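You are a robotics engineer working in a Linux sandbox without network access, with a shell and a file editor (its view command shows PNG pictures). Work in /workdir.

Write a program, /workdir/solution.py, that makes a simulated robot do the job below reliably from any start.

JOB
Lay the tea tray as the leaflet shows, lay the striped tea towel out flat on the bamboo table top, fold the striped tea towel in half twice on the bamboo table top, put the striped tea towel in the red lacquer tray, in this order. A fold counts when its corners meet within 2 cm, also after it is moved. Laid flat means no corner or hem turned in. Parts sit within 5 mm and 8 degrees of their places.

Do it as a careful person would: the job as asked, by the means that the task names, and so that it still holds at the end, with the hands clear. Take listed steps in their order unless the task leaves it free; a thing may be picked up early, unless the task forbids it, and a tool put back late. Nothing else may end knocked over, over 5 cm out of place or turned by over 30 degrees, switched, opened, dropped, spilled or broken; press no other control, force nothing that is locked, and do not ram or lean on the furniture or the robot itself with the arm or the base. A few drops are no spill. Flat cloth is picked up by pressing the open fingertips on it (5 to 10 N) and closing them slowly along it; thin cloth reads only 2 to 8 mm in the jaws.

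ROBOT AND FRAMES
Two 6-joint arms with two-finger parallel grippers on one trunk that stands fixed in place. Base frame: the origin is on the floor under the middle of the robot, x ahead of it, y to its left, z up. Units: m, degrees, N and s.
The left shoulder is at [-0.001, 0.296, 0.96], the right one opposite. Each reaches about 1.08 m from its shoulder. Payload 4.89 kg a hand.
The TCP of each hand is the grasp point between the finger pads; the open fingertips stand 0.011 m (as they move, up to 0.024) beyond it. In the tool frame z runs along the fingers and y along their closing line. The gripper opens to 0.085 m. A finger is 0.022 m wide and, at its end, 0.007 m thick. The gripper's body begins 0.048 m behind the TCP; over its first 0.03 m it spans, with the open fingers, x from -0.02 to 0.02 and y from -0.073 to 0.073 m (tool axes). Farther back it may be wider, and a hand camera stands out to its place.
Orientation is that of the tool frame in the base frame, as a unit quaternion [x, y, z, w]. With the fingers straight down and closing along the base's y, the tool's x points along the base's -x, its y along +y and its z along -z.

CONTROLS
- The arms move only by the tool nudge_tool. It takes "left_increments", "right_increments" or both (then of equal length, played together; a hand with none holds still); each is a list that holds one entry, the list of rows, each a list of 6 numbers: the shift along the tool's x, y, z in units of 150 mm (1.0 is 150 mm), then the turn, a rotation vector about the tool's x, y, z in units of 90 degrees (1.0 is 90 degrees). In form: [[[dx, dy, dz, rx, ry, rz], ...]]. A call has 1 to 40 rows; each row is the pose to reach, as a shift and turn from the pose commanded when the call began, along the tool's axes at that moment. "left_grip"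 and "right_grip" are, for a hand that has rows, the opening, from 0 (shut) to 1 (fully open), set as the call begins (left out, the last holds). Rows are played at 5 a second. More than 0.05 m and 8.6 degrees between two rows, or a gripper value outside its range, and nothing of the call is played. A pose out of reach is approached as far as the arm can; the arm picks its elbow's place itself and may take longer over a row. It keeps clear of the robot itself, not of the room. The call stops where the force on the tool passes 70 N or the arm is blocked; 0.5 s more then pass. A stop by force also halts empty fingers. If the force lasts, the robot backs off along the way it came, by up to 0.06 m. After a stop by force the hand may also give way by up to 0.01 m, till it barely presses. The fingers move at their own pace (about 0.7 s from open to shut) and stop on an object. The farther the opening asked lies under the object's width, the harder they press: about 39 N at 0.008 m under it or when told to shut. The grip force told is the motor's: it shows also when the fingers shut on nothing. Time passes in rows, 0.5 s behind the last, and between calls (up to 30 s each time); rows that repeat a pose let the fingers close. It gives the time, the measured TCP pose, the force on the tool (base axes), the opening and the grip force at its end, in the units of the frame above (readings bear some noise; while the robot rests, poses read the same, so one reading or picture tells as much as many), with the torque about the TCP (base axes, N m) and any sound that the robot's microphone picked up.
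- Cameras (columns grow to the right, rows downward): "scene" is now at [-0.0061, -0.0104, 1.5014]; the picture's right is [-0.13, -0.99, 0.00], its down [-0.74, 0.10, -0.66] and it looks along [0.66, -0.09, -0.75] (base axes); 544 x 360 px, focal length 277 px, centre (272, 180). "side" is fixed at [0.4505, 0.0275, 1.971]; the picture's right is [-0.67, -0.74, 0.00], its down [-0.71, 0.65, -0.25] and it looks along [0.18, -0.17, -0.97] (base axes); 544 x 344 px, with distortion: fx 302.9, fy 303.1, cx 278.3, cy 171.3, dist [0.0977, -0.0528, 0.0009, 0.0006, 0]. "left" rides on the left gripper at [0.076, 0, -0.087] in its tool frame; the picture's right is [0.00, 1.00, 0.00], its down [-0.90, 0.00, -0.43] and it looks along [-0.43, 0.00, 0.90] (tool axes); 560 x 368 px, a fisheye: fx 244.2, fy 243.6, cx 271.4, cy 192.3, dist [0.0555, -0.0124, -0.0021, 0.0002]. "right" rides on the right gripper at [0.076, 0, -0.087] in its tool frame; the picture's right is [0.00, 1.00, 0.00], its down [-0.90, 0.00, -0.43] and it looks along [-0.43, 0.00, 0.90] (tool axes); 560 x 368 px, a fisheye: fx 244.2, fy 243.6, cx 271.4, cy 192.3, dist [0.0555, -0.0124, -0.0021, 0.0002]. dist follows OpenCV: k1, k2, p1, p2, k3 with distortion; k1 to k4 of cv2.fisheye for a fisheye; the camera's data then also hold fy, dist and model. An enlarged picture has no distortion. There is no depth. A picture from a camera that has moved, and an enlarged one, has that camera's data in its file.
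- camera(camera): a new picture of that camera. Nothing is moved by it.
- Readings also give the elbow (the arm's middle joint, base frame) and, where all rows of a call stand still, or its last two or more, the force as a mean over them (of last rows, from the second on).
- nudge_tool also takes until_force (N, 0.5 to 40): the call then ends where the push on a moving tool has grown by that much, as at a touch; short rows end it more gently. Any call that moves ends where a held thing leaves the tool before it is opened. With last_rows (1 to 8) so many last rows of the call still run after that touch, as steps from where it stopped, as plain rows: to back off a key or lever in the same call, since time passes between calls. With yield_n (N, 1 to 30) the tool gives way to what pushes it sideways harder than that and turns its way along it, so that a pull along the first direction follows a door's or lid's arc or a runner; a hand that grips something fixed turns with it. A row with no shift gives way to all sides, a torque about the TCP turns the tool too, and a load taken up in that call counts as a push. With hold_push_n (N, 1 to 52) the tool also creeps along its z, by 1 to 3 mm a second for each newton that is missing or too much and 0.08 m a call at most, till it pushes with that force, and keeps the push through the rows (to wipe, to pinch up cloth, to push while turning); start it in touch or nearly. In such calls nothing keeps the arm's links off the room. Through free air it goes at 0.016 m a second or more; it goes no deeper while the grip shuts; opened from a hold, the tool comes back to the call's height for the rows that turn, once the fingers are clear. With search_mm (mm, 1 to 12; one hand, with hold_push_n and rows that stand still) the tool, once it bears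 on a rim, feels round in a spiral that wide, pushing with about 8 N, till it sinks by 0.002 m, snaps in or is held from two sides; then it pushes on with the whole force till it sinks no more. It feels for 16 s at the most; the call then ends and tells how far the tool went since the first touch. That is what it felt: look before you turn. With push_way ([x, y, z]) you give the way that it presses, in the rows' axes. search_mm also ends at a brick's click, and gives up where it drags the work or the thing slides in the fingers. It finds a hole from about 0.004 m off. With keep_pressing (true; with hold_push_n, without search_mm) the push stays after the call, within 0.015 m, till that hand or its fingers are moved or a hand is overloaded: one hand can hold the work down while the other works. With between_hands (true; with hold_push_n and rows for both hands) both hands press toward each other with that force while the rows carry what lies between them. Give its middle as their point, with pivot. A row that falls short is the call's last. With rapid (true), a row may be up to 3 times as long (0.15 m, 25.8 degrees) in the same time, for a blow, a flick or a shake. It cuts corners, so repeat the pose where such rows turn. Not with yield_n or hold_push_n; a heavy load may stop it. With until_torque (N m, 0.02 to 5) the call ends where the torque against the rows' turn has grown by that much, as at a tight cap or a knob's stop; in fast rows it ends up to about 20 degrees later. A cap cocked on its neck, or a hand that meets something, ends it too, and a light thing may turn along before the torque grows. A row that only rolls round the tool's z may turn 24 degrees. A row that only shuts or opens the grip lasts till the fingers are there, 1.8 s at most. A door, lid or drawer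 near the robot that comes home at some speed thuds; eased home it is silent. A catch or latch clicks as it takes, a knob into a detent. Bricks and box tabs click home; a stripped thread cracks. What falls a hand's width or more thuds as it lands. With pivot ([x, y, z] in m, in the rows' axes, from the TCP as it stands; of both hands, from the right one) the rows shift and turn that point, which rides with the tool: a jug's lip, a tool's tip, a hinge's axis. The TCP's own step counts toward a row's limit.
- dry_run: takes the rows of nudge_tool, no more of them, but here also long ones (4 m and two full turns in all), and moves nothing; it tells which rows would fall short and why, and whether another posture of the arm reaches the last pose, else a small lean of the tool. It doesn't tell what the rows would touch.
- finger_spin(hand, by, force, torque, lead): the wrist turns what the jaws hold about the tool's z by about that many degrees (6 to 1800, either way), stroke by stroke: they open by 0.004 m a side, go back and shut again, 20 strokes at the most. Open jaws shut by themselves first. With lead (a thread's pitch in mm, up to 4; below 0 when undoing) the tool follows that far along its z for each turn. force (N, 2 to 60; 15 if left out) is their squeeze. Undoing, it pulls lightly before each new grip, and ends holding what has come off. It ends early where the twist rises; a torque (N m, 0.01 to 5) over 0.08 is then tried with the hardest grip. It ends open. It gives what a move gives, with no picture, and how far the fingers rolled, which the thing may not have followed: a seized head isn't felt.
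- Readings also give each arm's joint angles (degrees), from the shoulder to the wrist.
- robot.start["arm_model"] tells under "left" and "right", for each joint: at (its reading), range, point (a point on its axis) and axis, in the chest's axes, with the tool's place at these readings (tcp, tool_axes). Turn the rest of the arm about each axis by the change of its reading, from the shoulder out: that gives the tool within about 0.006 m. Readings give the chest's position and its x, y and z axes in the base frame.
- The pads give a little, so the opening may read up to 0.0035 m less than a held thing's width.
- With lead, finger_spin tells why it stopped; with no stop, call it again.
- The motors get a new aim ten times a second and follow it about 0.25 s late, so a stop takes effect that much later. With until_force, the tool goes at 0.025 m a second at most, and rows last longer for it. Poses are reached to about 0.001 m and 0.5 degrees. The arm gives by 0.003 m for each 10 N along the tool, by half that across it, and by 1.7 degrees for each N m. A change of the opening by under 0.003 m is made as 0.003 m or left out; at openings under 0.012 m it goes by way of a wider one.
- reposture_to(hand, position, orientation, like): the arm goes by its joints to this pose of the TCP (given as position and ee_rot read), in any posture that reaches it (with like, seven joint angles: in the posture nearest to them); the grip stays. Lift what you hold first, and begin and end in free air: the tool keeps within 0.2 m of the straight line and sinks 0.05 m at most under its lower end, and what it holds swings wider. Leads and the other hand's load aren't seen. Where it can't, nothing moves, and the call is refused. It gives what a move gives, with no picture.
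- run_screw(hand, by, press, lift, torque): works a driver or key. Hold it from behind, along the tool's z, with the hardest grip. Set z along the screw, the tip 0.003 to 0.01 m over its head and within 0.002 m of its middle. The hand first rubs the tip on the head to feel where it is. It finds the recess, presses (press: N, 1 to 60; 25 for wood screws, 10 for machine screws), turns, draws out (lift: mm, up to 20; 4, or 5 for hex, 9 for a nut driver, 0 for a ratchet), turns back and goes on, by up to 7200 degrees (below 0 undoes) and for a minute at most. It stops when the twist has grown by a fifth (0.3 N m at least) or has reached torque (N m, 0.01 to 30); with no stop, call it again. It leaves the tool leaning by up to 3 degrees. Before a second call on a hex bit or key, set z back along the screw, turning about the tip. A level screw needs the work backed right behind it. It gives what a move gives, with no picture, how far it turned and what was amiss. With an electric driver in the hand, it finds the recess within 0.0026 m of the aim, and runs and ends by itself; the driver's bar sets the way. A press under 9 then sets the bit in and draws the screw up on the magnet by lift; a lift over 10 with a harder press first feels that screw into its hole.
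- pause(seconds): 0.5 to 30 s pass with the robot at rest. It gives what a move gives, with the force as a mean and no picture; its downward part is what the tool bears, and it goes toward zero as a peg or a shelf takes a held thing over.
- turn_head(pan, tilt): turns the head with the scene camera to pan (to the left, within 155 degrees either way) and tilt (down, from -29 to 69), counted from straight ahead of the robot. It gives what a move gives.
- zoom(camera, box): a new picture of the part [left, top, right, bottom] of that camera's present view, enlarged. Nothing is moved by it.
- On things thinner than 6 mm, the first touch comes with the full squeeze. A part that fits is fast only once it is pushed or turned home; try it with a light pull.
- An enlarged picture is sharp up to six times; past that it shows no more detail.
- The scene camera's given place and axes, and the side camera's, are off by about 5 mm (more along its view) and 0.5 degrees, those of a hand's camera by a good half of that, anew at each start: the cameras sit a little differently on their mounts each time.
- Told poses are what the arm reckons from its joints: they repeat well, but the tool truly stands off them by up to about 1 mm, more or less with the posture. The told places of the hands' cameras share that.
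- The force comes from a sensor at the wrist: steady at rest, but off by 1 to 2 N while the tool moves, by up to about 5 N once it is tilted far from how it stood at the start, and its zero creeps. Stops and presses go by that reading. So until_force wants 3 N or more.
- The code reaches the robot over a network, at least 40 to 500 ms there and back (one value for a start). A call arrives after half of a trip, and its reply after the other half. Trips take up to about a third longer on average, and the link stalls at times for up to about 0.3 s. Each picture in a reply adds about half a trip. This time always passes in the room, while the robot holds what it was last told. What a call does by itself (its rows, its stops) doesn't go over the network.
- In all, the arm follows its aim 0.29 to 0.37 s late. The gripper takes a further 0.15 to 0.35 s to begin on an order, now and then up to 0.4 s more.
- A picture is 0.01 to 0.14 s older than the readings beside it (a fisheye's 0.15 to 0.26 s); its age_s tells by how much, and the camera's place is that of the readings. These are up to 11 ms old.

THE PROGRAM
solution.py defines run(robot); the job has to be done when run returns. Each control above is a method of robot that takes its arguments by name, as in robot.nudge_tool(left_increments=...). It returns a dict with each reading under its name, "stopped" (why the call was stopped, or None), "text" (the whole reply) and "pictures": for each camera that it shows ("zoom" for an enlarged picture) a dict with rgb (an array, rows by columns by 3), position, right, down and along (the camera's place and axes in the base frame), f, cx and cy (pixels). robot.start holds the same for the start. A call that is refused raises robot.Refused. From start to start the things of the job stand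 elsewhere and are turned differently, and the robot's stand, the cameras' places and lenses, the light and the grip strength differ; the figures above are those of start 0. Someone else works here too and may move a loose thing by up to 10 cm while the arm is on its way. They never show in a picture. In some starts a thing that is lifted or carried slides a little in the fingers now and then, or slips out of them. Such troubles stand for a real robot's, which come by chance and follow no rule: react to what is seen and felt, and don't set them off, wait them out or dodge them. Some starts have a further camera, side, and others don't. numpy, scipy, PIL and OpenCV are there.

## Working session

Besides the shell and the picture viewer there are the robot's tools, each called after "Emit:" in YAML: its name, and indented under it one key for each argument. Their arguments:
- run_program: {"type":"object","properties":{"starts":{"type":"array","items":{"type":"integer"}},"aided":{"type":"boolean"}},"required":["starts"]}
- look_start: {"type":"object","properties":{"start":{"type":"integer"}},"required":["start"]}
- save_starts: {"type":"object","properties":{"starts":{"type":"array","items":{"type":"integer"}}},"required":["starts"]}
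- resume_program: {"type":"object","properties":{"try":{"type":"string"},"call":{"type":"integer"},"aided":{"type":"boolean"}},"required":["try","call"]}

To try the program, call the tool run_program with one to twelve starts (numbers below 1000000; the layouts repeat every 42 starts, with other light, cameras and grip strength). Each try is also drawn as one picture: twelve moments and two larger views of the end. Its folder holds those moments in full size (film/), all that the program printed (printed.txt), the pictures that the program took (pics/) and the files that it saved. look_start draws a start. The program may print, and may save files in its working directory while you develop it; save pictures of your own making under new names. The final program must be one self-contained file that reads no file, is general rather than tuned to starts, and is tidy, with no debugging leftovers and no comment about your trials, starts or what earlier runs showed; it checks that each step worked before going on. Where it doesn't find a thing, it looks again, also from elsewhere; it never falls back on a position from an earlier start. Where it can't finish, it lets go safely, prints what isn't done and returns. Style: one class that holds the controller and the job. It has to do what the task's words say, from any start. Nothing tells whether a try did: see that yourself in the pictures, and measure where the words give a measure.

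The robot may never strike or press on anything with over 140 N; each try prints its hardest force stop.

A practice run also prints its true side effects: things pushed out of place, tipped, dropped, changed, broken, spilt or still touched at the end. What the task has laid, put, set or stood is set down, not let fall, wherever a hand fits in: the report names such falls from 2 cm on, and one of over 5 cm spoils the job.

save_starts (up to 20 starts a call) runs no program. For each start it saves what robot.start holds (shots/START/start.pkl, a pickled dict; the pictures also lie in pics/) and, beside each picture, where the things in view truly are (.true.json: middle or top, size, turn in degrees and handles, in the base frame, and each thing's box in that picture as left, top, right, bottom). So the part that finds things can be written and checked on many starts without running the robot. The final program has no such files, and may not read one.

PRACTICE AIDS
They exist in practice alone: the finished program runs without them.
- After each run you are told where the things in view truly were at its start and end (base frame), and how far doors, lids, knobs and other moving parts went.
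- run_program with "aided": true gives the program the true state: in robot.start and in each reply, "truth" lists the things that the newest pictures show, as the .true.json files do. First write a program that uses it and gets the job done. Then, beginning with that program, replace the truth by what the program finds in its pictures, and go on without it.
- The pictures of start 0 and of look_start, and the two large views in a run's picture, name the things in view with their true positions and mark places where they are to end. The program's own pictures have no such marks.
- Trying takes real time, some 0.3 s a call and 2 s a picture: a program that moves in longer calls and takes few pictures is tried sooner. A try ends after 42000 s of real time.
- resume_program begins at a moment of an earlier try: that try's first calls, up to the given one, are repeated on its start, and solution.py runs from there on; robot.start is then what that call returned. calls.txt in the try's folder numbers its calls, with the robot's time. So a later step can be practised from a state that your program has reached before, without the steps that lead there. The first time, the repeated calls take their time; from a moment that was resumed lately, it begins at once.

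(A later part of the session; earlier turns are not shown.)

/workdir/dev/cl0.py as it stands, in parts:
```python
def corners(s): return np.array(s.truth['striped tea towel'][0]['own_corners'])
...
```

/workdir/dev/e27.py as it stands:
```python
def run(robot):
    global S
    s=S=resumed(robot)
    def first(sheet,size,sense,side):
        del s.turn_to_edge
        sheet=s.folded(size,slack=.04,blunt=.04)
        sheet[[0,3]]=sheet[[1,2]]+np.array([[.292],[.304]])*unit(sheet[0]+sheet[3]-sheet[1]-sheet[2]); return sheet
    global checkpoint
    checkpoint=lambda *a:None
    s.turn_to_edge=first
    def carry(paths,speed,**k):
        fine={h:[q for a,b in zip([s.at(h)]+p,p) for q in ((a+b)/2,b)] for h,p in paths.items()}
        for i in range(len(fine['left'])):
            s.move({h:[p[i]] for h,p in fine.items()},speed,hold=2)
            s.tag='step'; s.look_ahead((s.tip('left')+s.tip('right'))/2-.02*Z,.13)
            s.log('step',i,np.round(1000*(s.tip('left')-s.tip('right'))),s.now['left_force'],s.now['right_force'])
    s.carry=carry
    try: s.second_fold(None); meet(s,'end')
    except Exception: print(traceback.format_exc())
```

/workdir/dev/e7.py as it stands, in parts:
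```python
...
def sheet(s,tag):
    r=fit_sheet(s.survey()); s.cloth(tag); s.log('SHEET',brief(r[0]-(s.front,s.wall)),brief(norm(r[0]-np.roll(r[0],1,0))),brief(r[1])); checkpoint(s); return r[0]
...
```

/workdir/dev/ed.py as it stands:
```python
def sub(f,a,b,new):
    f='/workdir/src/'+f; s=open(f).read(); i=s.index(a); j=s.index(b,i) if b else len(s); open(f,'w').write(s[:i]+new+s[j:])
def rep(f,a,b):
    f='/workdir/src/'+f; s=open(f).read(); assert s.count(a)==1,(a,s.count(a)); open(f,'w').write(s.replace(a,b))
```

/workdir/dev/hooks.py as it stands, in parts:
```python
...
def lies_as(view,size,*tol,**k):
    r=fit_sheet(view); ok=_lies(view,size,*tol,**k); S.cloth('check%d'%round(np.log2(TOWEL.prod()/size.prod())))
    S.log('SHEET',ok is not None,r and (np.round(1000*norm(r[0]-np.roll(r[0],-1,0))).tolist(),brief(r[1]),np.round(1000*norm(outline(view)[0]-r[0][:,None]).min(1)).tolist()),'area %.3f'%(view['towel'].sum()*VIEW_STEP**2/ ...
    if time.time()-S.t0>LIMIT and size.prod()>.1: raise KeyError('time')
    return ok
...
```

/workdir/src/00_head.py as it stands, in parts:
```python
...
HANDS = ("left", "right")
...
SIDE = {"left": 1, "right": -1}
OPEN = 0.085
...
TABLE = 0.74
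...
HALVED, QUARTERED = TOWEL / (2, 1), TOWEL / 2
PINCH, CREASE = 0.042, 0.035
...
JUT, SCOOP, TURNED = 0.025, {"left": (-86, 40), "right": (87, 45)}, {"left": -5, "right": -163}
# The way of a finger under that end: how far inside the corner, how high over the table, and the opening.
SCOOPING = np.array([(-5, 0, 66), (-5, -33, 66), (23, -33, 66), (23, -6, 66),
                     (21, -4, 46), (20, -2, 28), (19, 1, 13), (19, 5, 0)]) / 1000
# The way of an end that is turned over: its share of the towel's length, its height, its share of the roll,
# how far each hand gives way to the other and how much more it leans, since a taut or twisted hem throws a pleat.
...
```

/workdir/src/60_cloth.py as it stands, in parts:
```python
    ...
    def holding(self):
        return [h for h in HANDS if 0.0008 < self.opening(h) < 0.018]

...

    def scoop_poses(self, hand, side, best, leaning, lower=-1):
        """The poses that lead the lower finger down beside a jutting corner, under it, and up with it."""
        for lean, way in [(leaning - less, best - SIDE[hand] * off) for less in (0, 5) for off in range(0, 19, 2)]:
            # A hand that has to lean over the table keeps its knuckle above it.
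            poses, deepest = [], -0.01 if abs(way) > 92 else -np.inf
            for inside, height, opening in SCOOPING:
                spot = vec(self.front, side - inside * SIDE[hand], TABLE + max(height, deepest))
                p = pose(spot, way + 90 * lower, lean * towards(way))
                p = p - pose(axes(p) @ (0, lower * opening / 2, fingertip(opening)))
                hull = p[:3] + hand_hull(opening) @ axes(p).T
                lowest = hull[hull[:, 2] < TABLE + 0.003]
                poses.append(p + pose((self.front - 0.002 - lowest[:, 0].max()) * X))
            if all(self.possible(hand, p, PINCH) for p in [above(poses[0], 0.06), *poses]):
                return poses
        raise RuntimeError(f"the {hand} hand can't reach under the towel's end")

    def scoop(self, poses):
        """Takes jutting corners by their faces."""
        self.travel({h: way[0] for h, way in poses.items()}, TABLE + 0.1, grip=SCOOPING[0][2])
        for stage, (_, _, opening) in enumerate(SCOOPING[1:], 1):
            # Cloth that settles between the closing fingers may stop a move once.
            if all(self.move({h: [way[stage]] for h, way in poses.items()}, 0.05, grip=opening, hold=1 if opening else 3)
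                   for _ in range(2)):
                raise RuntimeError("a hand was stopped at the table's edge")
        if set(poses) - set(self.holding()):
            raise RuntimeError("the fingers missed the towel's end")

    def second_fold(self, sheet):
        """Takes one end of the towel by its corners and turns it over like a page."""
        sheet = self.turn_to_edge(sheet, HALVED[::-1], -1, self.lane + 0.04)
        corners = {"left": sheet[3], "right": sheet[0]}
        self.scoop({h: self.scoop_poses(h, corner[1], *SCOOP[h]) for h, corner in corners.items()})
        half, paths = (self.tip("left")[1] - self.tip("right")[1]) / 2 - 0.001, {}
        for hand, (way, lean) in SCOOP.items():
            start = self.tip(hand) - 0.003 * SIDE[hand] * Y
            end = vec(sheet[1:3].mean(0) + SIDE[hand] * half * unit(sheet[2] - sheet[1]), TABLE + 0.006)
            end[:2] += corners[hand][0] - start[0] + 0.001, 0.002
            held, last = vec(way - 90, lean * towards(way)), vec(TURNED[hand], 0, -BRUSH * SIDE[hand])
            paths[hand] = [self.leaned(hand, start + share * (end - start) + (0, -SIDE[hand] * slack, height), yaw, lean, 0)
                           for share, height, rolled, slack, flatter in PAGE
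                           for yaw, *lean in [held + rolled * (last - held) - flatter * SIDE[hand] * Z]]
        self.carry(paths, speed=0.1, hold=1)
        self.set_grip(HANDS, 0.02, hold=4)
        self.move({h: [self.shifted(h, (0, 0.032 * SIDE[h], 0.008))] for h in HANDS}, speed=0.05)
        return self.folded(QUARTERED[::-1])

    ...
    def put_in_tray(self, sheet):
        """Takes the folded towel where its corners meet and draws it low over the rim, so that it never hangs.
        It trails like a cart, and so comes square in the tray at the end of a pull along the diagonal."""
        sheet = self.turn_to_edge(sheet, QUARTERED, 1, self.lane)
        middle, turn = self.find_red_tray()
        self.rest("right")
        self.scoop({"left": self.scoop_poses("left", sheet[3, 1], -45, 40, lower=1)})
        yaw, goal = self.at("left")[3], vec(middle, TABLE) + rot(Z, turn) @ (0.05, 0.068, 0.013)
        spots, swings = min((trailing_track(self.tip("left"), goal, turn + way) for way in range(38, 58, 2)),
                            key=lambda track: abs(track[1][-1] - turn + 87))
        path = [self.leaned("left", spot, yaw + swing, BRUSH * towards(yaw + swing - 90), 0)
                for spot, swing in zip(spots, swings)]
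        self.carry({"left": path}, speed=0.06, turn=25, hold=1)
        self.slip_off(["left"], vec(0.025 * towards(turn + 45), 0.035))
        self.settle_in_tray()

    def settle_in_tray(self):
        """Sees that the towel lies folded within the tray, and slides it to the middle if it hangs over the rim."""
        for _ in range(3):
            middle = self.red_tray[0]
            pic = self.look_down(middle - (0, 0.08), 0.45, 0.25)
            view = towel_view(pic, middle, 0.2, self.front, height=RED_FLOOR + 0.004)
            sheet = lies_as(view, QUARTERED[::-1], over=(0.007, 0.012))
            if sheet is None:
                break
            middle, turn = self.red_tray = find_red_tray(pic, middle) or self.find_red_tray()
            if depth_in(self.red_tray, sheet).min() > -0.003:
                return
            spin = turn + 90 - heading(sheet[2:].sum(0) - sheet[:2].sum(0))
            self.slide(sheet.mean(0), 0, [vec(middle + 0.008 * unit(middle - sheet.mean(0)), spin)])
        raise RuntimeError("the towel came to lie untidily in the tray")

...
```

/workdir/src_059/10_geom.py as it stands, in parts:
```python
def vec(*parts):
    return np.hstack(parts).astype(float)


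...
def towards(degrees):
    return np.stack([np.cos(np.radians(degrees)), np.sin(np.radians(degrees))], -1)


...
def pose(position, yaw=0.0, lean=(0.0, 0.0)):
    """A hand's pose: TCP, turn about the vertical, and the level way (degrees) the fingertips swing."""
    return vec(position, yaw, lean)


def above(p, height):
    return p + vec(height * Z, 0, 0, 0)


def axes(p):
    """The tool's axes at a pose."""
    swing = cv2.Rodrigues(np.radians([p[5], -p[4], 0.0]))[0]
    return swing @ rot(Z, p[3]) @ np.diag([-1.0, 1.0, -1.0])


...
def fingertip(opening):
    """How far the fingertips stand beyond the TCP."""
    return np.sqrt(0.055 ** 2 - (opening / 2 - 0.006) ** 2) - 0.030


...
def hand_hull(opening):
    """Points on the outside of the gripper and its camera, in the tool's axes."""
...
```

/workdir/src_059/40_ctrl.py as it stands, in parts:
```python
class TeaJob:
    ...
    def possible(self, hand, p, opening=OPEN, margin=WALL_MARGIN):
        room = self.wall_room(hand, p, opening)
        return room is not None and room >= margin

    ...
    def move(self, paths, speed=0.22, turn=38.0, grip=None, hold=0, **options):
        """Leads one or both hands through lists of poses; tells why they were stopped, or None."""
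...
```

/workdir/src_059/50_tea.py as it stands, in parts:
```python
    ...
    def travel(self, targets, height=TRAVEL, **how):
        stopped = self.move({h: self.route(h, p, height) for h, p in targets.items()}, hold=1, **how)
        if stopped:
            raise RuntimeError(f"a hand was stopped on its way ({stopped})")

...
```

```bash
cd /workdir; cat src/30_clothvision.py; cat src/40_ctrl.py; cat dev/hooks.py | head -120; cat dev/e25.py; cat dev/mk.sh; cat dev/ed.py
```

```text
def towel_view(pic, centre, half, front, back=np.inf, height=0.002):
    """The table from above: its points, and which of them are towel, teal cloth, paper, and in view.
    What is pale before the table's front or behind the leaflet's foot is no stripe."""
    points = grid(centre, half, VIEW_STEP, TABLE + height)
    tone, seen = sample(pic, points)
    made = materials(tone)
    teal = grown(grown(made["teal"] & seen & (tone[..., 0] < 0.75), -1), 1)
    green, blue = hues(tone)
    pale = (green > 0.08) & (blue > 0.19) & (blue + green > 0.29) & seen & (points[..., 0] > front)
    cloth = grown(grown(teal | pale & grown(teal, 11) & (points[..., 0] < back - 0.004), 2), -2)
    cloth = grown(grown(ndimage.binary_fill_holes(cloth), -1), 1)
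    paper = grown(largest(grown(pale & ~cloth, -4), points[..., 0] > back), 4)
    return {"points": points, "towel": largest(cloth, teal), "teal": teal, "paper": paper, "seen": seen}


def covered(view):
    """The area that the towel covers, as a share of its whole."""
    return view["towel"].sum() * VIEW_STEP ** 2 / TOWEL.prod()


def extent(view):
    """The towel's greatest length as it lies."""
    return np.ptp(view["points"][view["towel"]][:, :2] @ towards(np.arange(0, 180, 10)).T, axis=0).max()


def outline(view):
    """The towel's outline in even steps, anticlockwise, and where it is the towel's own edge."""
    contours, _ = cv2.findContours(view["towel"].astype(np.uint8), cv2.RETR_EXTERNAL, cv2.CHAIN_APPROX_NONE)
    if not contours or len(contours[0]) < 60:
        return np.zeros((0, 2)), np.zeros(0, bool)
    j, i = contours[0][:, 0].T
    line = ndimage.gaussian_filter1d(view["points"][i, j, :2], 1.0, axis=0, mode="wrap")
    own = ndimage.binary_erosion(view["seen"], iterations=3)[i, j]
    along = vec(0, np.cumsum(norm(np.diff(line, axis=0))))
    even = np.arange(0, along[-1], VIEW_STEP)
    return np.stack([np.interp(even, along, c) for c in line.T], 1), np.interp(even, along, own) > 0.5


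def stripe_edges(view, inside):
    """The stripes' edges within a mask, as complex numbers: the squares of the tone's slopes."""
    gx, gy = np.gradient(cv2.GaussianBlur(view["teal"].astype(np.float32), (0, 0), 1.5))
    return ((gx + 1j * gy) ** 2)[inside]


def stripe_heading(view, centre, radius):
    """Which way the stripes run about a point."""
    inside = grown(view["towel"], -3) & (norm(view["points"][..., :2] - centre[:2]) < radius)
    return np.angle(stripe_edges(view, inside).sum(), deg=True) / 2 + 90


def rucked(view):
    """Whether stripes bend or break off well inside the outline, as they do where the top layer is out of place."""
    edges = stripe_edges(view, grown(view["towel"], -8))
    askew = np.abs(np.angle(edges * edges.sum().conj(), deg=True)) > 50
    return np.sqrt(np.abs(edges[askew])).sum() * VIEW_STEP > 0.02


def find_tips(view):
    """The points of the outline as (tip, inward way, flaw); a true corner lying flat has a flaw under 1.
    The tip is where the hems meet, even if the cloth is curled there."""
    line, own = outline(view)
    before, after = (np.roll(line, k, axis=0) - line for k in (22, -22))
    angles = (heading(before.T) - heading(after.T)) % 360
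    tips, steps = [], np.arange(12, 32)
    for i in np.flatnonzero((angles < 135) & (angles == ndimage.minimum_filter1d(angles, 31, mode="wrap"))):
        arms = [(i + side * steps) % len(line) for side in (-1, 1)]
        if not own[i] or own[np.hstack(arms)].mean() < 0.7:
            continue
        fits = [np.polyfit(steps, line[arm], 1) for arm in arms]
        (a, p), (b, q) = [(unit(slope), start) for slope, start in fits]
        bent = max(norm(np.vander(steps, 2) @ fit - line[arm]).max() for fit, arm in zip(fits, arms))
        meeting = p + a * np.linalg.lstsq(np.c_[a, -b], q - p, rcond=None)[0][0]
        blunt, inward = norm(meeting - line).min(), unit(a + b)
        flaws = (abs((heading(a) - heading(b)) % 360 - 90) / 20, bent / 0.003, blunt / 0.015)
        tips.append((meeting if blunt < 0.014 else line[i], inward, norm(flaws)))
    return tips


def end_of(view, line, way):
    """The towel's outermost point in some way, and the way from there into the cloth."""
    tip = line[np.argmax(line @ way)]
    cloth = view["points"][view["towel"]][:, :2]
    return tip, unit(cloth[norm(cloth - tip) < 0.05].mean(0) - tip)


def plain_length(view, start, way):
    """How far a narrow band runs from a point before it meets a stripe or leaves the cloth."""
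    band = np.arange(0.01, 0.15, VIEW_STEP)[:, None, None] * towards(way) + np.outer((-0.004, 0.004), towards(way + 90))
    cells = np.moveaxis((start + band - view["points"][0, 0, :2]) / VIEW_STEP, -1, 0)
    return VIEW_STEP * np.cumprod(ndimage.map_coordinates(view["teal"], cells, order=0).all(1)).sum()


def short_edges(view):
    """The short edges that lie open behind a doubled towel, the clearest first; no stripe crosses them.
    For each: the hand for its corner, the corner, the ways along it and into the cloth, and its other end."""
    (line, _), edges = outline(view), []
    for tip, middle, flaw in find_tips(view):
        for hand in HANDS:
            along, inward = towards(heading(middle) + 45 * SIDE[hand] * np.array([1, -1]))
            plain = max(plain_length(view, tip + depth * inward, heading(along) + askew)
                        for depth in (0.02, 0.026) for askew in (-8, 0, 8))
            beside = (np.abs((line - tip) @ inward) < 0.07) & (norm(line - tip) < TOWEL[1] + 0.02)
            end = end_of(view, line[beside], along - 0.3 * inward)
            lacking = abs(norm(end[0] - tip) - TOWEL[1])
            crossing = wrap(stripe_heading(view, tip + 0.08 * along + 0.02 * inward, 0.04) - heading(along), 180)
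            if flaw < 2 and tip[0] > line[:, 0].mean() and (plain > 0.07 or abs(crossing) < 25) and lacking < 0.08:
                edges.append((flaw + 20 * lacking - 10 * plain, hand, tip, along, inward, end))
    return [edge[1:] for edge in sorted(edges, key=lambda edge: edge[0])]


def lies_open(view):
    """Whether most of the towel is spread, with its stripes running across the table's depth."""
    middle = view["points"][view["towel"]].mean(0)
    return covered(view) > 0.65 and abs(wrap(stripe_heading(view, middle, 0.12) - 90, 180)) < 30


def edge_ends(view, way):
    """For each hand, its corner of the edge that faces that way: (tip, way along the hem, way inward)."""
    (line, _), tips, ends = outline(view), find_tips(view), {}
    turn = wrap(stripe_heading(view, line.mean(0), 0.12) - 90, 180)
    for hand in HANDS:
        outward = towards(heading(way + SIDE[hand] * Y) + turn)
        end = line[np.argmax(line @ outward)]
        near = [t for t in tips if norm(t[0] - end) < 0.025 and t[1] @ outward < -0.9]
        tip, inward, _ = min(near + [(end, -outward, 3.0)], key=lambda t: t[2])
        ends[hand] = (tip, *towards(heading(inward) + 45 * SIDE[hand] * way[0] * np.array([1, -1])))
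    return ends


def fit_sheet(view):
    """The four corners of the towel as it lies (near right, far right, far left, near left), and the
    largest distance between its outline and the straight sides, away from the corners."""
    line, own = outline(view)
    if len(line) == 0 or own.mean() < 0.9:
        return None
    box = cv2.boxPoints(cv2.minAreaRect(line.astype(np.float32))).astype(float)
    corners = box[np.argsort(heading((box - box.mean(0)).T))]
    for _ in range(2):
        sides = []
        nearest = side_distances(line, corners).argmin(0)
        for k in range(4):
            if np.sum(nearest == k) < 10:
                return None
            sides.append(cv2.fitLine(1000 * line[nearest == k], cv2.DIST_HUBER, 0, 0.01, 0.001).reshape(2, 2))
        corners = np.array([p + a * np.linalg.lstsq(np.c_[a, -b], q - p, rcond=None)[0][0]
                            for (a, p), (b, q) in zip(np.roll(sides, 1, axis=0), sides)]) / 1000
    plain = line[norm(line - corners[:, None]).min(0) > 0.04]
    return corners, np.percentile(vec(0, side_distances(plain, corners).min(0)), 99)


def lies_as(view, size, slack=0.016, blunt=0.013, over=(0.012, 0.012)):
    """The towel's corners if it covers a neat rectangle of that size (along x, along y), else None."""
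    sheet, uneven = fit_sheet(view) or (None, np.inf)
    if uneven > slack or corner_gaps(view, sheet).max() > blunt or rucked(view):
        return None
    excess = norm(np.roll(sheet, -1, axis=0) - sheet) - np.tile(size, 2)
    return sheet if -slack < excess.min() and (excess < np.tile(over, 2)).all() else None


def corner_gaps(view, sheet):
    """How far the cloth stays from each corner; a curled one leaves a gap."""
    return norm(outline(view)[0] - sheet[:, None]).min(1)


def side_distances(points, corners):
    sides = (np.roll(corners, -1, axis=0) - corners)[:, None]
    offsets = points - corners[:, None]
    share = np.clip((offsets * sides).sum(-1) / (sides ** 2).sum(-1), 0, 1)
    return norm(offsets - share[..., None] * sides)


def find_red_tray(pic, centre):
    """The red tray's middle and the heading of its length, or None."""
    points = grid(centre, 0.35, VIEW_STEP, TABLE + RED_RIM)
    tone, seen = sample(pic, points)
    red = largest(grown(grown(grown(materials(tone)["red"] & seen, 3), -6), 3))
    if red.sum() < 0.25 * RED_TRAY.prod() / VIEW_STEP ** 2:
        return None
    middle, size, angle = cv2.minAreaRect(points[red][:, :2].astype(np.float32))
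    if np.abs(np.sort(size)[::-1] - RED_TRAY).max() > 0.015:
        return None
    return np.array(middle), wrap(angle + 90 * (size[0] < size[1]), 180)


def depth_in(red_tray, points):
    """How far inside the red tray's outline points lie."""
    middle, turn = red_tray
    return (RED_TRAY / 2 - np.abs((points[..., :2] - middle) @ rot(Z, turn)[:2, :2])).min(-1)


class TeaJob:
    """The controller and the job. A step that can't be done raises RuntimeError."""

    def __init__(self, robot):
        self.robot = robot
        self.first = self.now = robot.start
        chest = np.array(robot.start["chest position"])
        self.arm = {h: arm_chain(robot.start["arm_model"][h], chest) for h in HANDS}
        self.mount = {h: np.zeros(6) for h in HANDS}
        self.wall = None
        self.front = None
        self.back = None
        self.tray = None
        self.seated = {}
        self.red_tray = None
        self.lane = None

    # ---------------------------------------------------------------- moving

    def call(self, name, **arguments):
        reply = getattr(self.robot, name)(**arguments)
        if "left_position" in reply:
            self.now = reply
        return reply

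    def frame(self, hand):
        return np.array(self.now[hand + "_position"]), Rotation.from_quat(self.now[hand + "_ee_rot"]).as_matrix()

    def at(self, hand):
        return pose_of(*self.frame(hand))

    def tip(self, hand):
        tcp, R = self.frame(hand)
        return tcp + fingertip(self.opening(hand)) * R[:, 2]

    def opening(self, hand):
        return self.now[hand + "_gripper_width"]

    def joints(self, hand):
        return np.array(self.now[hand + "_joint angles"])[self.arm[hand]["keep"]]

    def posture(self, hand, p):
        """The joint angles at a pose; None if it is out of reach."""
        arm = self.arm[hand]
        seed = arm["at"].copy()
        seed[-1] += np.sign(arm["axis"][-1][2]) * (p[3] - pose_of(arm["tcp"], arm["axes"])[3])
        return inverse(arm, p, seed)

    def gap_between(self, poses):
        """How far the two arms stay from each other at their poses."""
        a, b = (np.vstack([arm_balls(self.arm[h], self.posture(h, p)),
                           np.pad(p[:3] + hand_hull(PINCH) @ axes(p).T, ((0, 0), (0, 1)))]) for h, p in poses.items())
        return (norm(a[:, None, :3] - b[:, :3]) - a[:, 3:] - b[:, 3]).min()

    def wall_room(self, hand, p, opening=OPEN):
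        """How far arm and hand stay from the wall at a pose; None if it is out of reach."""
        arm, joints = self.arm[hand], self.posture(hand, p)
        if joints is None:
            return None
        if self.wall is None:
            return np.inf
        points = forward(arm, joints)[2]
        if (points[4, ::2] < TRUNK).all() or norm(points[4] - self.arm[OTHER[hand]]["point"][0]) < SHOULDER_ROOM:
            return None
        return min((points[2:, 1] - LINK_RADII).min(), (p[:3] + hand_hull(opening) @ axes(p).T)[:, 1].min()) - self.wall

    def possible(self, hand, p, opening=OPEN, margin=WALL_MARGIN):
        room = self.wall_room(hand, p, opening)
        return room is not None and room >= margin

    def leaned(self, hand, spot, yaw=0.0, lean=(0.0, 0.0), opening=OPEN):
        """A pose with the fingertips at a spot, leaning as little more as reach and wall require."""
        outward = unit(spot[:2] - self.arm[hand]["point"][0][:2])
        more = [d * way for d in range(5, 61, 5) for way in (outward, -Y[:2], unit(outward - Y[:2]), -outward)]
        for extra in [np.zeros(2)] + more:
            p = tip_pose(spot, yaw, lean + extra, opening)
            if self.possible(hand, p, opening):
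                return p
        raise RuntimeError(f"the {hand} hand can't reach {np.round(spot, 2)}")

    def move(self, paths, speed=0.22, turn=38.0, grip=None, hold=0, **options):
        """Leads one or both hands through lists of poses; tells why they were stopped, or None."""
        knots = {h: np.vstack([self.at(h), path]) for h, path in paths.items()}
        seconds = 1e-3
        for k in knots.values():
            d = np.diff(k, axis=0)
            swing = np.hypot(d[:, 3], norm(d[:, 4:])) + 0.3 * np.minimum(np.abs(d[:, 3]), norm(d[:, 4:]))
            seconds = np.maximum(seconds, np.maximum(norm(d[:, :3]) / speed, swing / turn))
        times = vec(0, np.cumsum(seconds))
        count = int(np.ceil(times[-1] * 5))
        steps = np.ones(1) if times[-1] < 0.1 else vec(0.5, np.ones(count - 1), 0.5)
        moments = np.cumsum(vec(steps, np.zeros(hold))) / steps.sum() * times[-1]
        rows = {h: np.stack([np.interp(moments, times, c) for c in k.T], 1) for h, k in knots.items()}
        return self.play(rows, grip, **options)

    def play(self, rows, grip=None, **options):
        for hand, poses in rows.items():
            limit = min(0.002, (self.wall_room(hand, self.at(hand), self.opening(hand)) or 0) - 0.002)
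            rooms = [self.wall_room(hand, p, self.opening(hand)) for p in poses[::-3]]
            if any(room is not None and room < limit for room in rooms):
                raise RuntimeError(f"the {hand} arm's way leads into the wall")
        count = len(next(iter(rows.values())))
        for part in np.array_split(np.arange(count), int(np.ceil(count / 40))):
            arguments = dict(options)
            for hand, poses in rows.items():
                tcp, R = self.frame(hand)
                arguments[hand + "_increments"] = [[
                    vec((p[:3] - tcp) @ R / 0.15, rotvec(R.T @ axes(p)) / (np.pi / 2)).tolist() for p in poses[part]]]
                if grip is not None:
                    arguments[hand + "_grip"] = float(np.clip(grip / OPEN, 0, 1))
            stopped = self.call("nudge_tool", **arguments)["stopped"]
            if stopped:
                return stopped
            if not options and any(norm((self.at(h) - poses[part[-1]])[:3]) > 0.025 for h, poses in rows.items()):
                return "out of reach"
        return None

    def go(self, hand, *path, **how):
        return self.move({hand: path}, **how)

    def shifted(self, hand, by):
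        return self.at(hand) + vec(by, 0, 0, 0)

    def set_grip(self, hands, opening, **how):
        return self.move({h: [self.at(h)] for h in hands}, grip=opening, **how)

    # ---------------------------------------------------------------- looking

    def look(self, hand, at=None, radius=None):
        """A picture from a hand's camera; with a point and a radius, an enlarged one of that spot."""
        tcp, R = self.frame(hand)
        if at is None:
            pic = self.call("camera", camera=hand)["pictures"][hand]
        else:
            pic = self.call("zoom", camera=hand, box=self.zoom_box(hand, at, radius))["pictures"]["zoom"]
        pic = remounted(pic, self.mount[hand])
        ahead = [b for b in self.arm_blocks(OTHER[hand]) if ((b - pic["position"]) @ pic["along"]).min() > 0.02]
        pic["mask"] = unhidden(pic, [*(tcp + finger_blocks(self.opening(hand)) @ R.T), *ahead])
        pic["tone"] = toned(pic["rgb"], pic["mask"])
        return pic

    def arm_blocks(self, hand):
        tcp, R = self.frame(hand)
        hull = hand_hull(self.opening(hand))
        ball = [vec(np.cos(up) * towards(a), np.sin(up)) for a in range(0, 360, 45) for up in (-1, 0, 1)]
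        return [*(tcp + finger_blocks(self.opening(hand)) @ R.T), tcp + hull[hull[:, 2] < -0.069] @ R.T,
                *(b[:3] + 1.1 * b[3] * np.array(ball) for b in arm_balls(self.arm[hand], self.joints(hand)))]

    def zoom_box(self, hand, at, radius):
        first, (tcp, R) = self.first, self.frame(hand)
        wide = first["pictures"][hand]
        spot = first[hand + "_position"] + Rotation.from_quat(first[hand + "_ee_rot"]).apply((at - tcp) @ R)
        size = np.array(wide["rgb"].shape[1::-1])
        half = np.clip(wide["f"] * np.arctan(radius / norm(spot - wide["position"])), 35, size[1] / 2)
        middle = np.clip(project(wide, spot), half, size - half)
        return [int(v) for v in vec(middle - half, middle + half)]
V={}; LIMIT=4800
trace('lower_part','take_part','set_part_down','locate','inspect_tray','hang_taut','take_ends','lay_doubled','take_short_edge','take_edge','draw_over_edge','lay_flat','stroke_out','take_outermost','put_leaflet_back','put_towel_down','put_in_tray','settle_in_tray','find_red_tray','lay_tea_tray')
_brief=brief
def brief(v): return 'view' if isinstance(v,dict) and 'towel' in v else _brief(v)
def carry(s,*a,**k):
    try: TeaJob.carry(s,*a,**k)
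    finally: s.snap('carry')
def pinch(s,p,*a,**k):
    n=s.n
    try: TeaJob.pinch(s,p,*a,**k)
    finally: s.log('pinch',brief(p),'retry' if s.n-n>5+5*k.get('layered',0) else '',[s.opening(h) for h in p])
    if 'layered' in k or 'force' in k: peek(s,'pinched',list(p),.06)
def slip_off(s,hands,by):
    peek(s,'laid',hands,.09); TeaJob.slip_off(s,hands,by)
def survey(s,*a):
    old,s.tag=s.tag,'survey'; v=TeaJob.survey(s,*a); s.tag=old; return v
Dev.carry=carry; Dev.pinch=pinch; Dev.survey=survey; Dev.slip_off=slip_off; _lies=lies_as
def lies_as(view,size,*tol,**k):
    r=fit_sheet(view); ok=_lies(view,size,*tol,**k); S.cloth('check%d'%round(np.log2(TOWEL.prod()/size.prod())))
    S.log('SHEET',ok is not None,r and (np.round(1000*norm(r[0]-np.roll(r[0],-1,0))).tolist(),brief(r[1]),np.round(1000*norm(outline(view)[0]-r[0][:,None]).min(1)).tolist()),'area %.3f'%(view['towel'].sum()*VIEW_STEP**2/size.prod())); checkpoint(S)
    if time.time()-S.t0>LIMIT and size.prod()>.1: raise KeyError('time')
    return ok
def peek(s,tag,hands=('right',),r=.07):
    old,s.tag=s.tag,tag
    for h in hands: s.look(h,s.tip(h),r)
    s.tag=old; s.cloth(tag); s.log('   tips',[np.round(1000*(s.tip(h)-(s.front,s.wall,TABLE))).tolist() for h in HANDS],[s.now[h+'_force'] for h in HANDS])
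def meet(s,tag):
    c=np.array(s.truth['striped tea towel'][0]['own_corners']); d=norm(c[:,None]-c)[np.triu_indices(4,1)]
    s.log('MEET',tag,np.round(1000*d).astype(int).tolist())
def scoop(s,c):
    try: TeaJob.scoop(s,c)
    finally: peek(s,'faces',list(c),.06)
Dev.scoop=scoop
LIMIT=5400
def closeup(s,spot):
    old,s.tag=s.tag,'close'
    s.rest('right')
    s.travel({'left':s.leaned('left',vec(spot[0]+.056,spot[1],TABLE+.1))},TABLE+.09,grip=OPEN)
    s.look('left',vec(spot,TABLE+.008),.045); s.tag=old; s.cloth('close')
def second_fold(s,sheet):
    r=TeaJob.second_fold(s,sheet); closeup(s,r[2]-(.012,.012)); return r
Dev.second_fold=second_fold
def press(s,poses,force,**k):
    TeaJob.press(s,poses,force,**k); s.log('   push',force,[s.now[h+'_force'][2] for h in poses])
Dev.press=press
def run(robot):
    global S
    s=S=Dev(robot)
    try:
        s.work(); s.log('END')
        m,t=s.red_tray; closeup(s,m+rot(Z,t)[:2,:2]@(.06,.075))
    except Exception: print(traceback.format_exc())
cd /workdir; cat src/[0-8]*.py dev/debug.py dev/hooks.py $1 > solution.py; python3 -c "import ast;ast.parse(open('solution.py').read())"
def sub(f,a,b,new):
    f='/workdir/src/'+f; s=open(f).read(); i=s.index(a); j=s.index(b,i) if b else len(s); open(f,'w').write(s[:i]+new+s[j:])
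def rep(f,a,b):
    f='/workdir/src/'+f; s=open(f).read(); assert s.count(a)==1,(a,s.count(a)); open(f,'w').write(s.replace(a,b))
```

```bash
cd /workdir; cp -r src src_064; cd dev; cat > p_tmp.py <<'EOF'
from ed import *
rep('00_head.py','''# The way of a finger under that end: how far inside the corner, how high over the table, and the opening.
SCOOPING = np.array([(-5, 0, 66), (-5, -33, 66), (23, -33, 66), (23, -6, 66),
                     (21, -4, 46), (20, -2, 28), (19, 1, 13), (19, 5, 0)]) / 1000
''','''# The way of a finger under that end: how far inside the corner, how high over the table, how open the jaws are.
SCOOPING = ((-0.005, 0, 1), (-0.005, -0.033, 1), (0.023, -0.033, 1), (0.023, -0.006, 1),
            (0.021, -0.004, 0.7), (0.02, -0.002, 0.42), (0.019, 0.001, 0.2), (0.019, 0.005, 0))
''')
sub('60_cloth.py','    def scoop_poses(','        if set(poses) - set(self.holding()):\n            raise RuntimeError("the fingers missed','''    def scoop_poses(self, hand, widest, side, best, leaning, lower=-1):
        """The poses that lead the lower finger down beside a jutting corner, under it, and up with it."""
        for lean, way in [(leaning - less, best - SIDE[hand] * off) for less in (0, 5) for off in range(0, 19, 2)]:
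            # A hand that has to lean over the table keeps its knuckle above it.
            poses, deepest = [], -0.01 if abs(way) > 92 else -np.inf
            for inside, height, share in SCOOPING:
                spot, opening = vec(self.front, side - inside * SIDE[hand], TABLE + max(height, deepest)), share * widest
                p = pose(spot, way + 90 * lower, lean * towards(way))
                p = p - pose(axes(p) @ (0, lower * opening / 2, fingertip(opening)))
                hull = p[:3] + hand_hull(opening) @ axes(p).T
                lowest = hull[hull[:, 2] < TABLE + 0.003]
                poses.append(p + pose((self.front - 0.002 - lowest[:, 0].max()) * X))
            if all(self.possible(hand, p, PINCH) for p in [above(poses[0], 0.06), *poses]):
                return poses
        raise RuntimeError(f"the {hand} hand can't reach under the towel's end")

    def scoop(self, corners, widest):
        """Takes jutting corners by their faces."""
        poses = {h: self.scoop_poses(h, widest, *how) for h, how in corners.items()}
        self.travel({h: way[0] for h, way in poses.items()}, TABLE + 0.1, grip=widest)
        for stage, (_, _, share) in enumerate(SCOOPING[1:], 1):
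            step = {h: [way[stage]] for h, way in poses.items()}
            # Cloth that settles between the closing fingers may stop a move once.
            if all(self.move(step, 0.05, grip=share * widest, hold=1 if share else 3) for _ in range(2)):
                raise RuntimeError("a hand was stopped at the table's edge")
''')
rep('60_cloth.py','''        self.scoop({h: self.scoop_poses(h, corner[1], *SCOOP[h]) for h, corner in corners.items()})
''','''        self.scoop({h: (corners[h][1] - deeper, *SCOOP[h]) for h, deeper in zip(HANDS, (0.003, 0))}, 0.066)
''')
rep('60_cloth.py','''        self.scoop({"left": self.scoop_poses("left", sheet[3, 1], -45, 40, lower=1)})
''','''        self.scoop({"left": (sheet[3, 1], -45, 40, 1)}, OPEN)
''')
rep('60_cloth.py','''lies_as(view, QUARTERED[::-1], over=(0.007, 0.012))''','''lies_as(view, QUARTERED[::-1], blunt=0.0085, over=(0.007, 0.012))''')
EOF
python3 p_tmp.py; sed -i 's/^def scoop(s,c):/def scoop(s,c,w):/; s/try: TeaJob.scoop(s,c)$/try: TeaJob.scoop(s,c,w)/' hooks.py; grep -n "scoop" hooks.py e24.py e25.py e27.py t40.py t60.py t32.py; cat t60.py; cat e24.py
```

```text
hooks.py:30:def scoop(s,c,w):
hooks.py:31:    try: TeaJob.scoop(s,c,w)
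hooks.py:33:Dev.scoop=scoop
from fake import *
import fake as K
def two(a):
    s=fake(*a); F=s.front; out=[]
    s.turn_to_edge=lambda *a,**k:rect(vec(F+.124,s.lane+.04),HALVED[::-1])
    s.folded=lambda *a,**k:None
    c=s.carry
    def carry(paths,**k):
        for h,p in paths.items():
            out.append((h[0],[q[3:].round().astype(int).tolist() for q in p],'low',round(1000*min((q[:3]+hand_hull(0)@axes(q).T)[:,2].min()-TABLE for q in p[:-2]))))
        c(paths,**k)
    s.carry=carry; s.rest('left'); s.rest('right')
    try: s.second_fold(None)
    except RuntimeError as e: out.append(e)
    return a[:2],out,s.notes
for a in [(.335,-.585,(.15,.765),0),(.535,-.69,(.3,.76),-19),(.335,-.69,(.23,.76),-24),(.535,-.585,(.15,.79),-5),(.43,-.64,(.14,.75),2)]: print(str(two(a)).replace(', ',' '))
LIMIT=1200
def closeup(s,spot):
    old,s.tag=s.tag,'close'
    s.rest('right')
    s.travel({'left':s.leaned('left',vec(spot[0]+.056,spot[1],TABLE+.1))},TABLE+.09,grip=OPEN)
    s.look('left',vec(spot,TABLE+.008),.045); s.tag=old; s.cloth('close')
def second_fold(s,sheet):
    r=TeaJob.second_fold(s,sheet); closeup(s,r[2]-(.012,.012)); return r
Dev.second_fold=second_fold
def press(s,poses,force,**k):
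    TeaJob.press(s,poses,force,**k); s.log('   push',force,[s.now[h+'_force'][2] for h in poses])
Dev.press=press
def run(robot):
    global S
    s=S=Dev(robot)
    try:
        s.work(); s.log('END')
        m,t=s.red_tray; closeup(s,m+rot(Z,t)[:2,:2]@(.06,.075))
    except Exception: print(traceback.format_exc())
```

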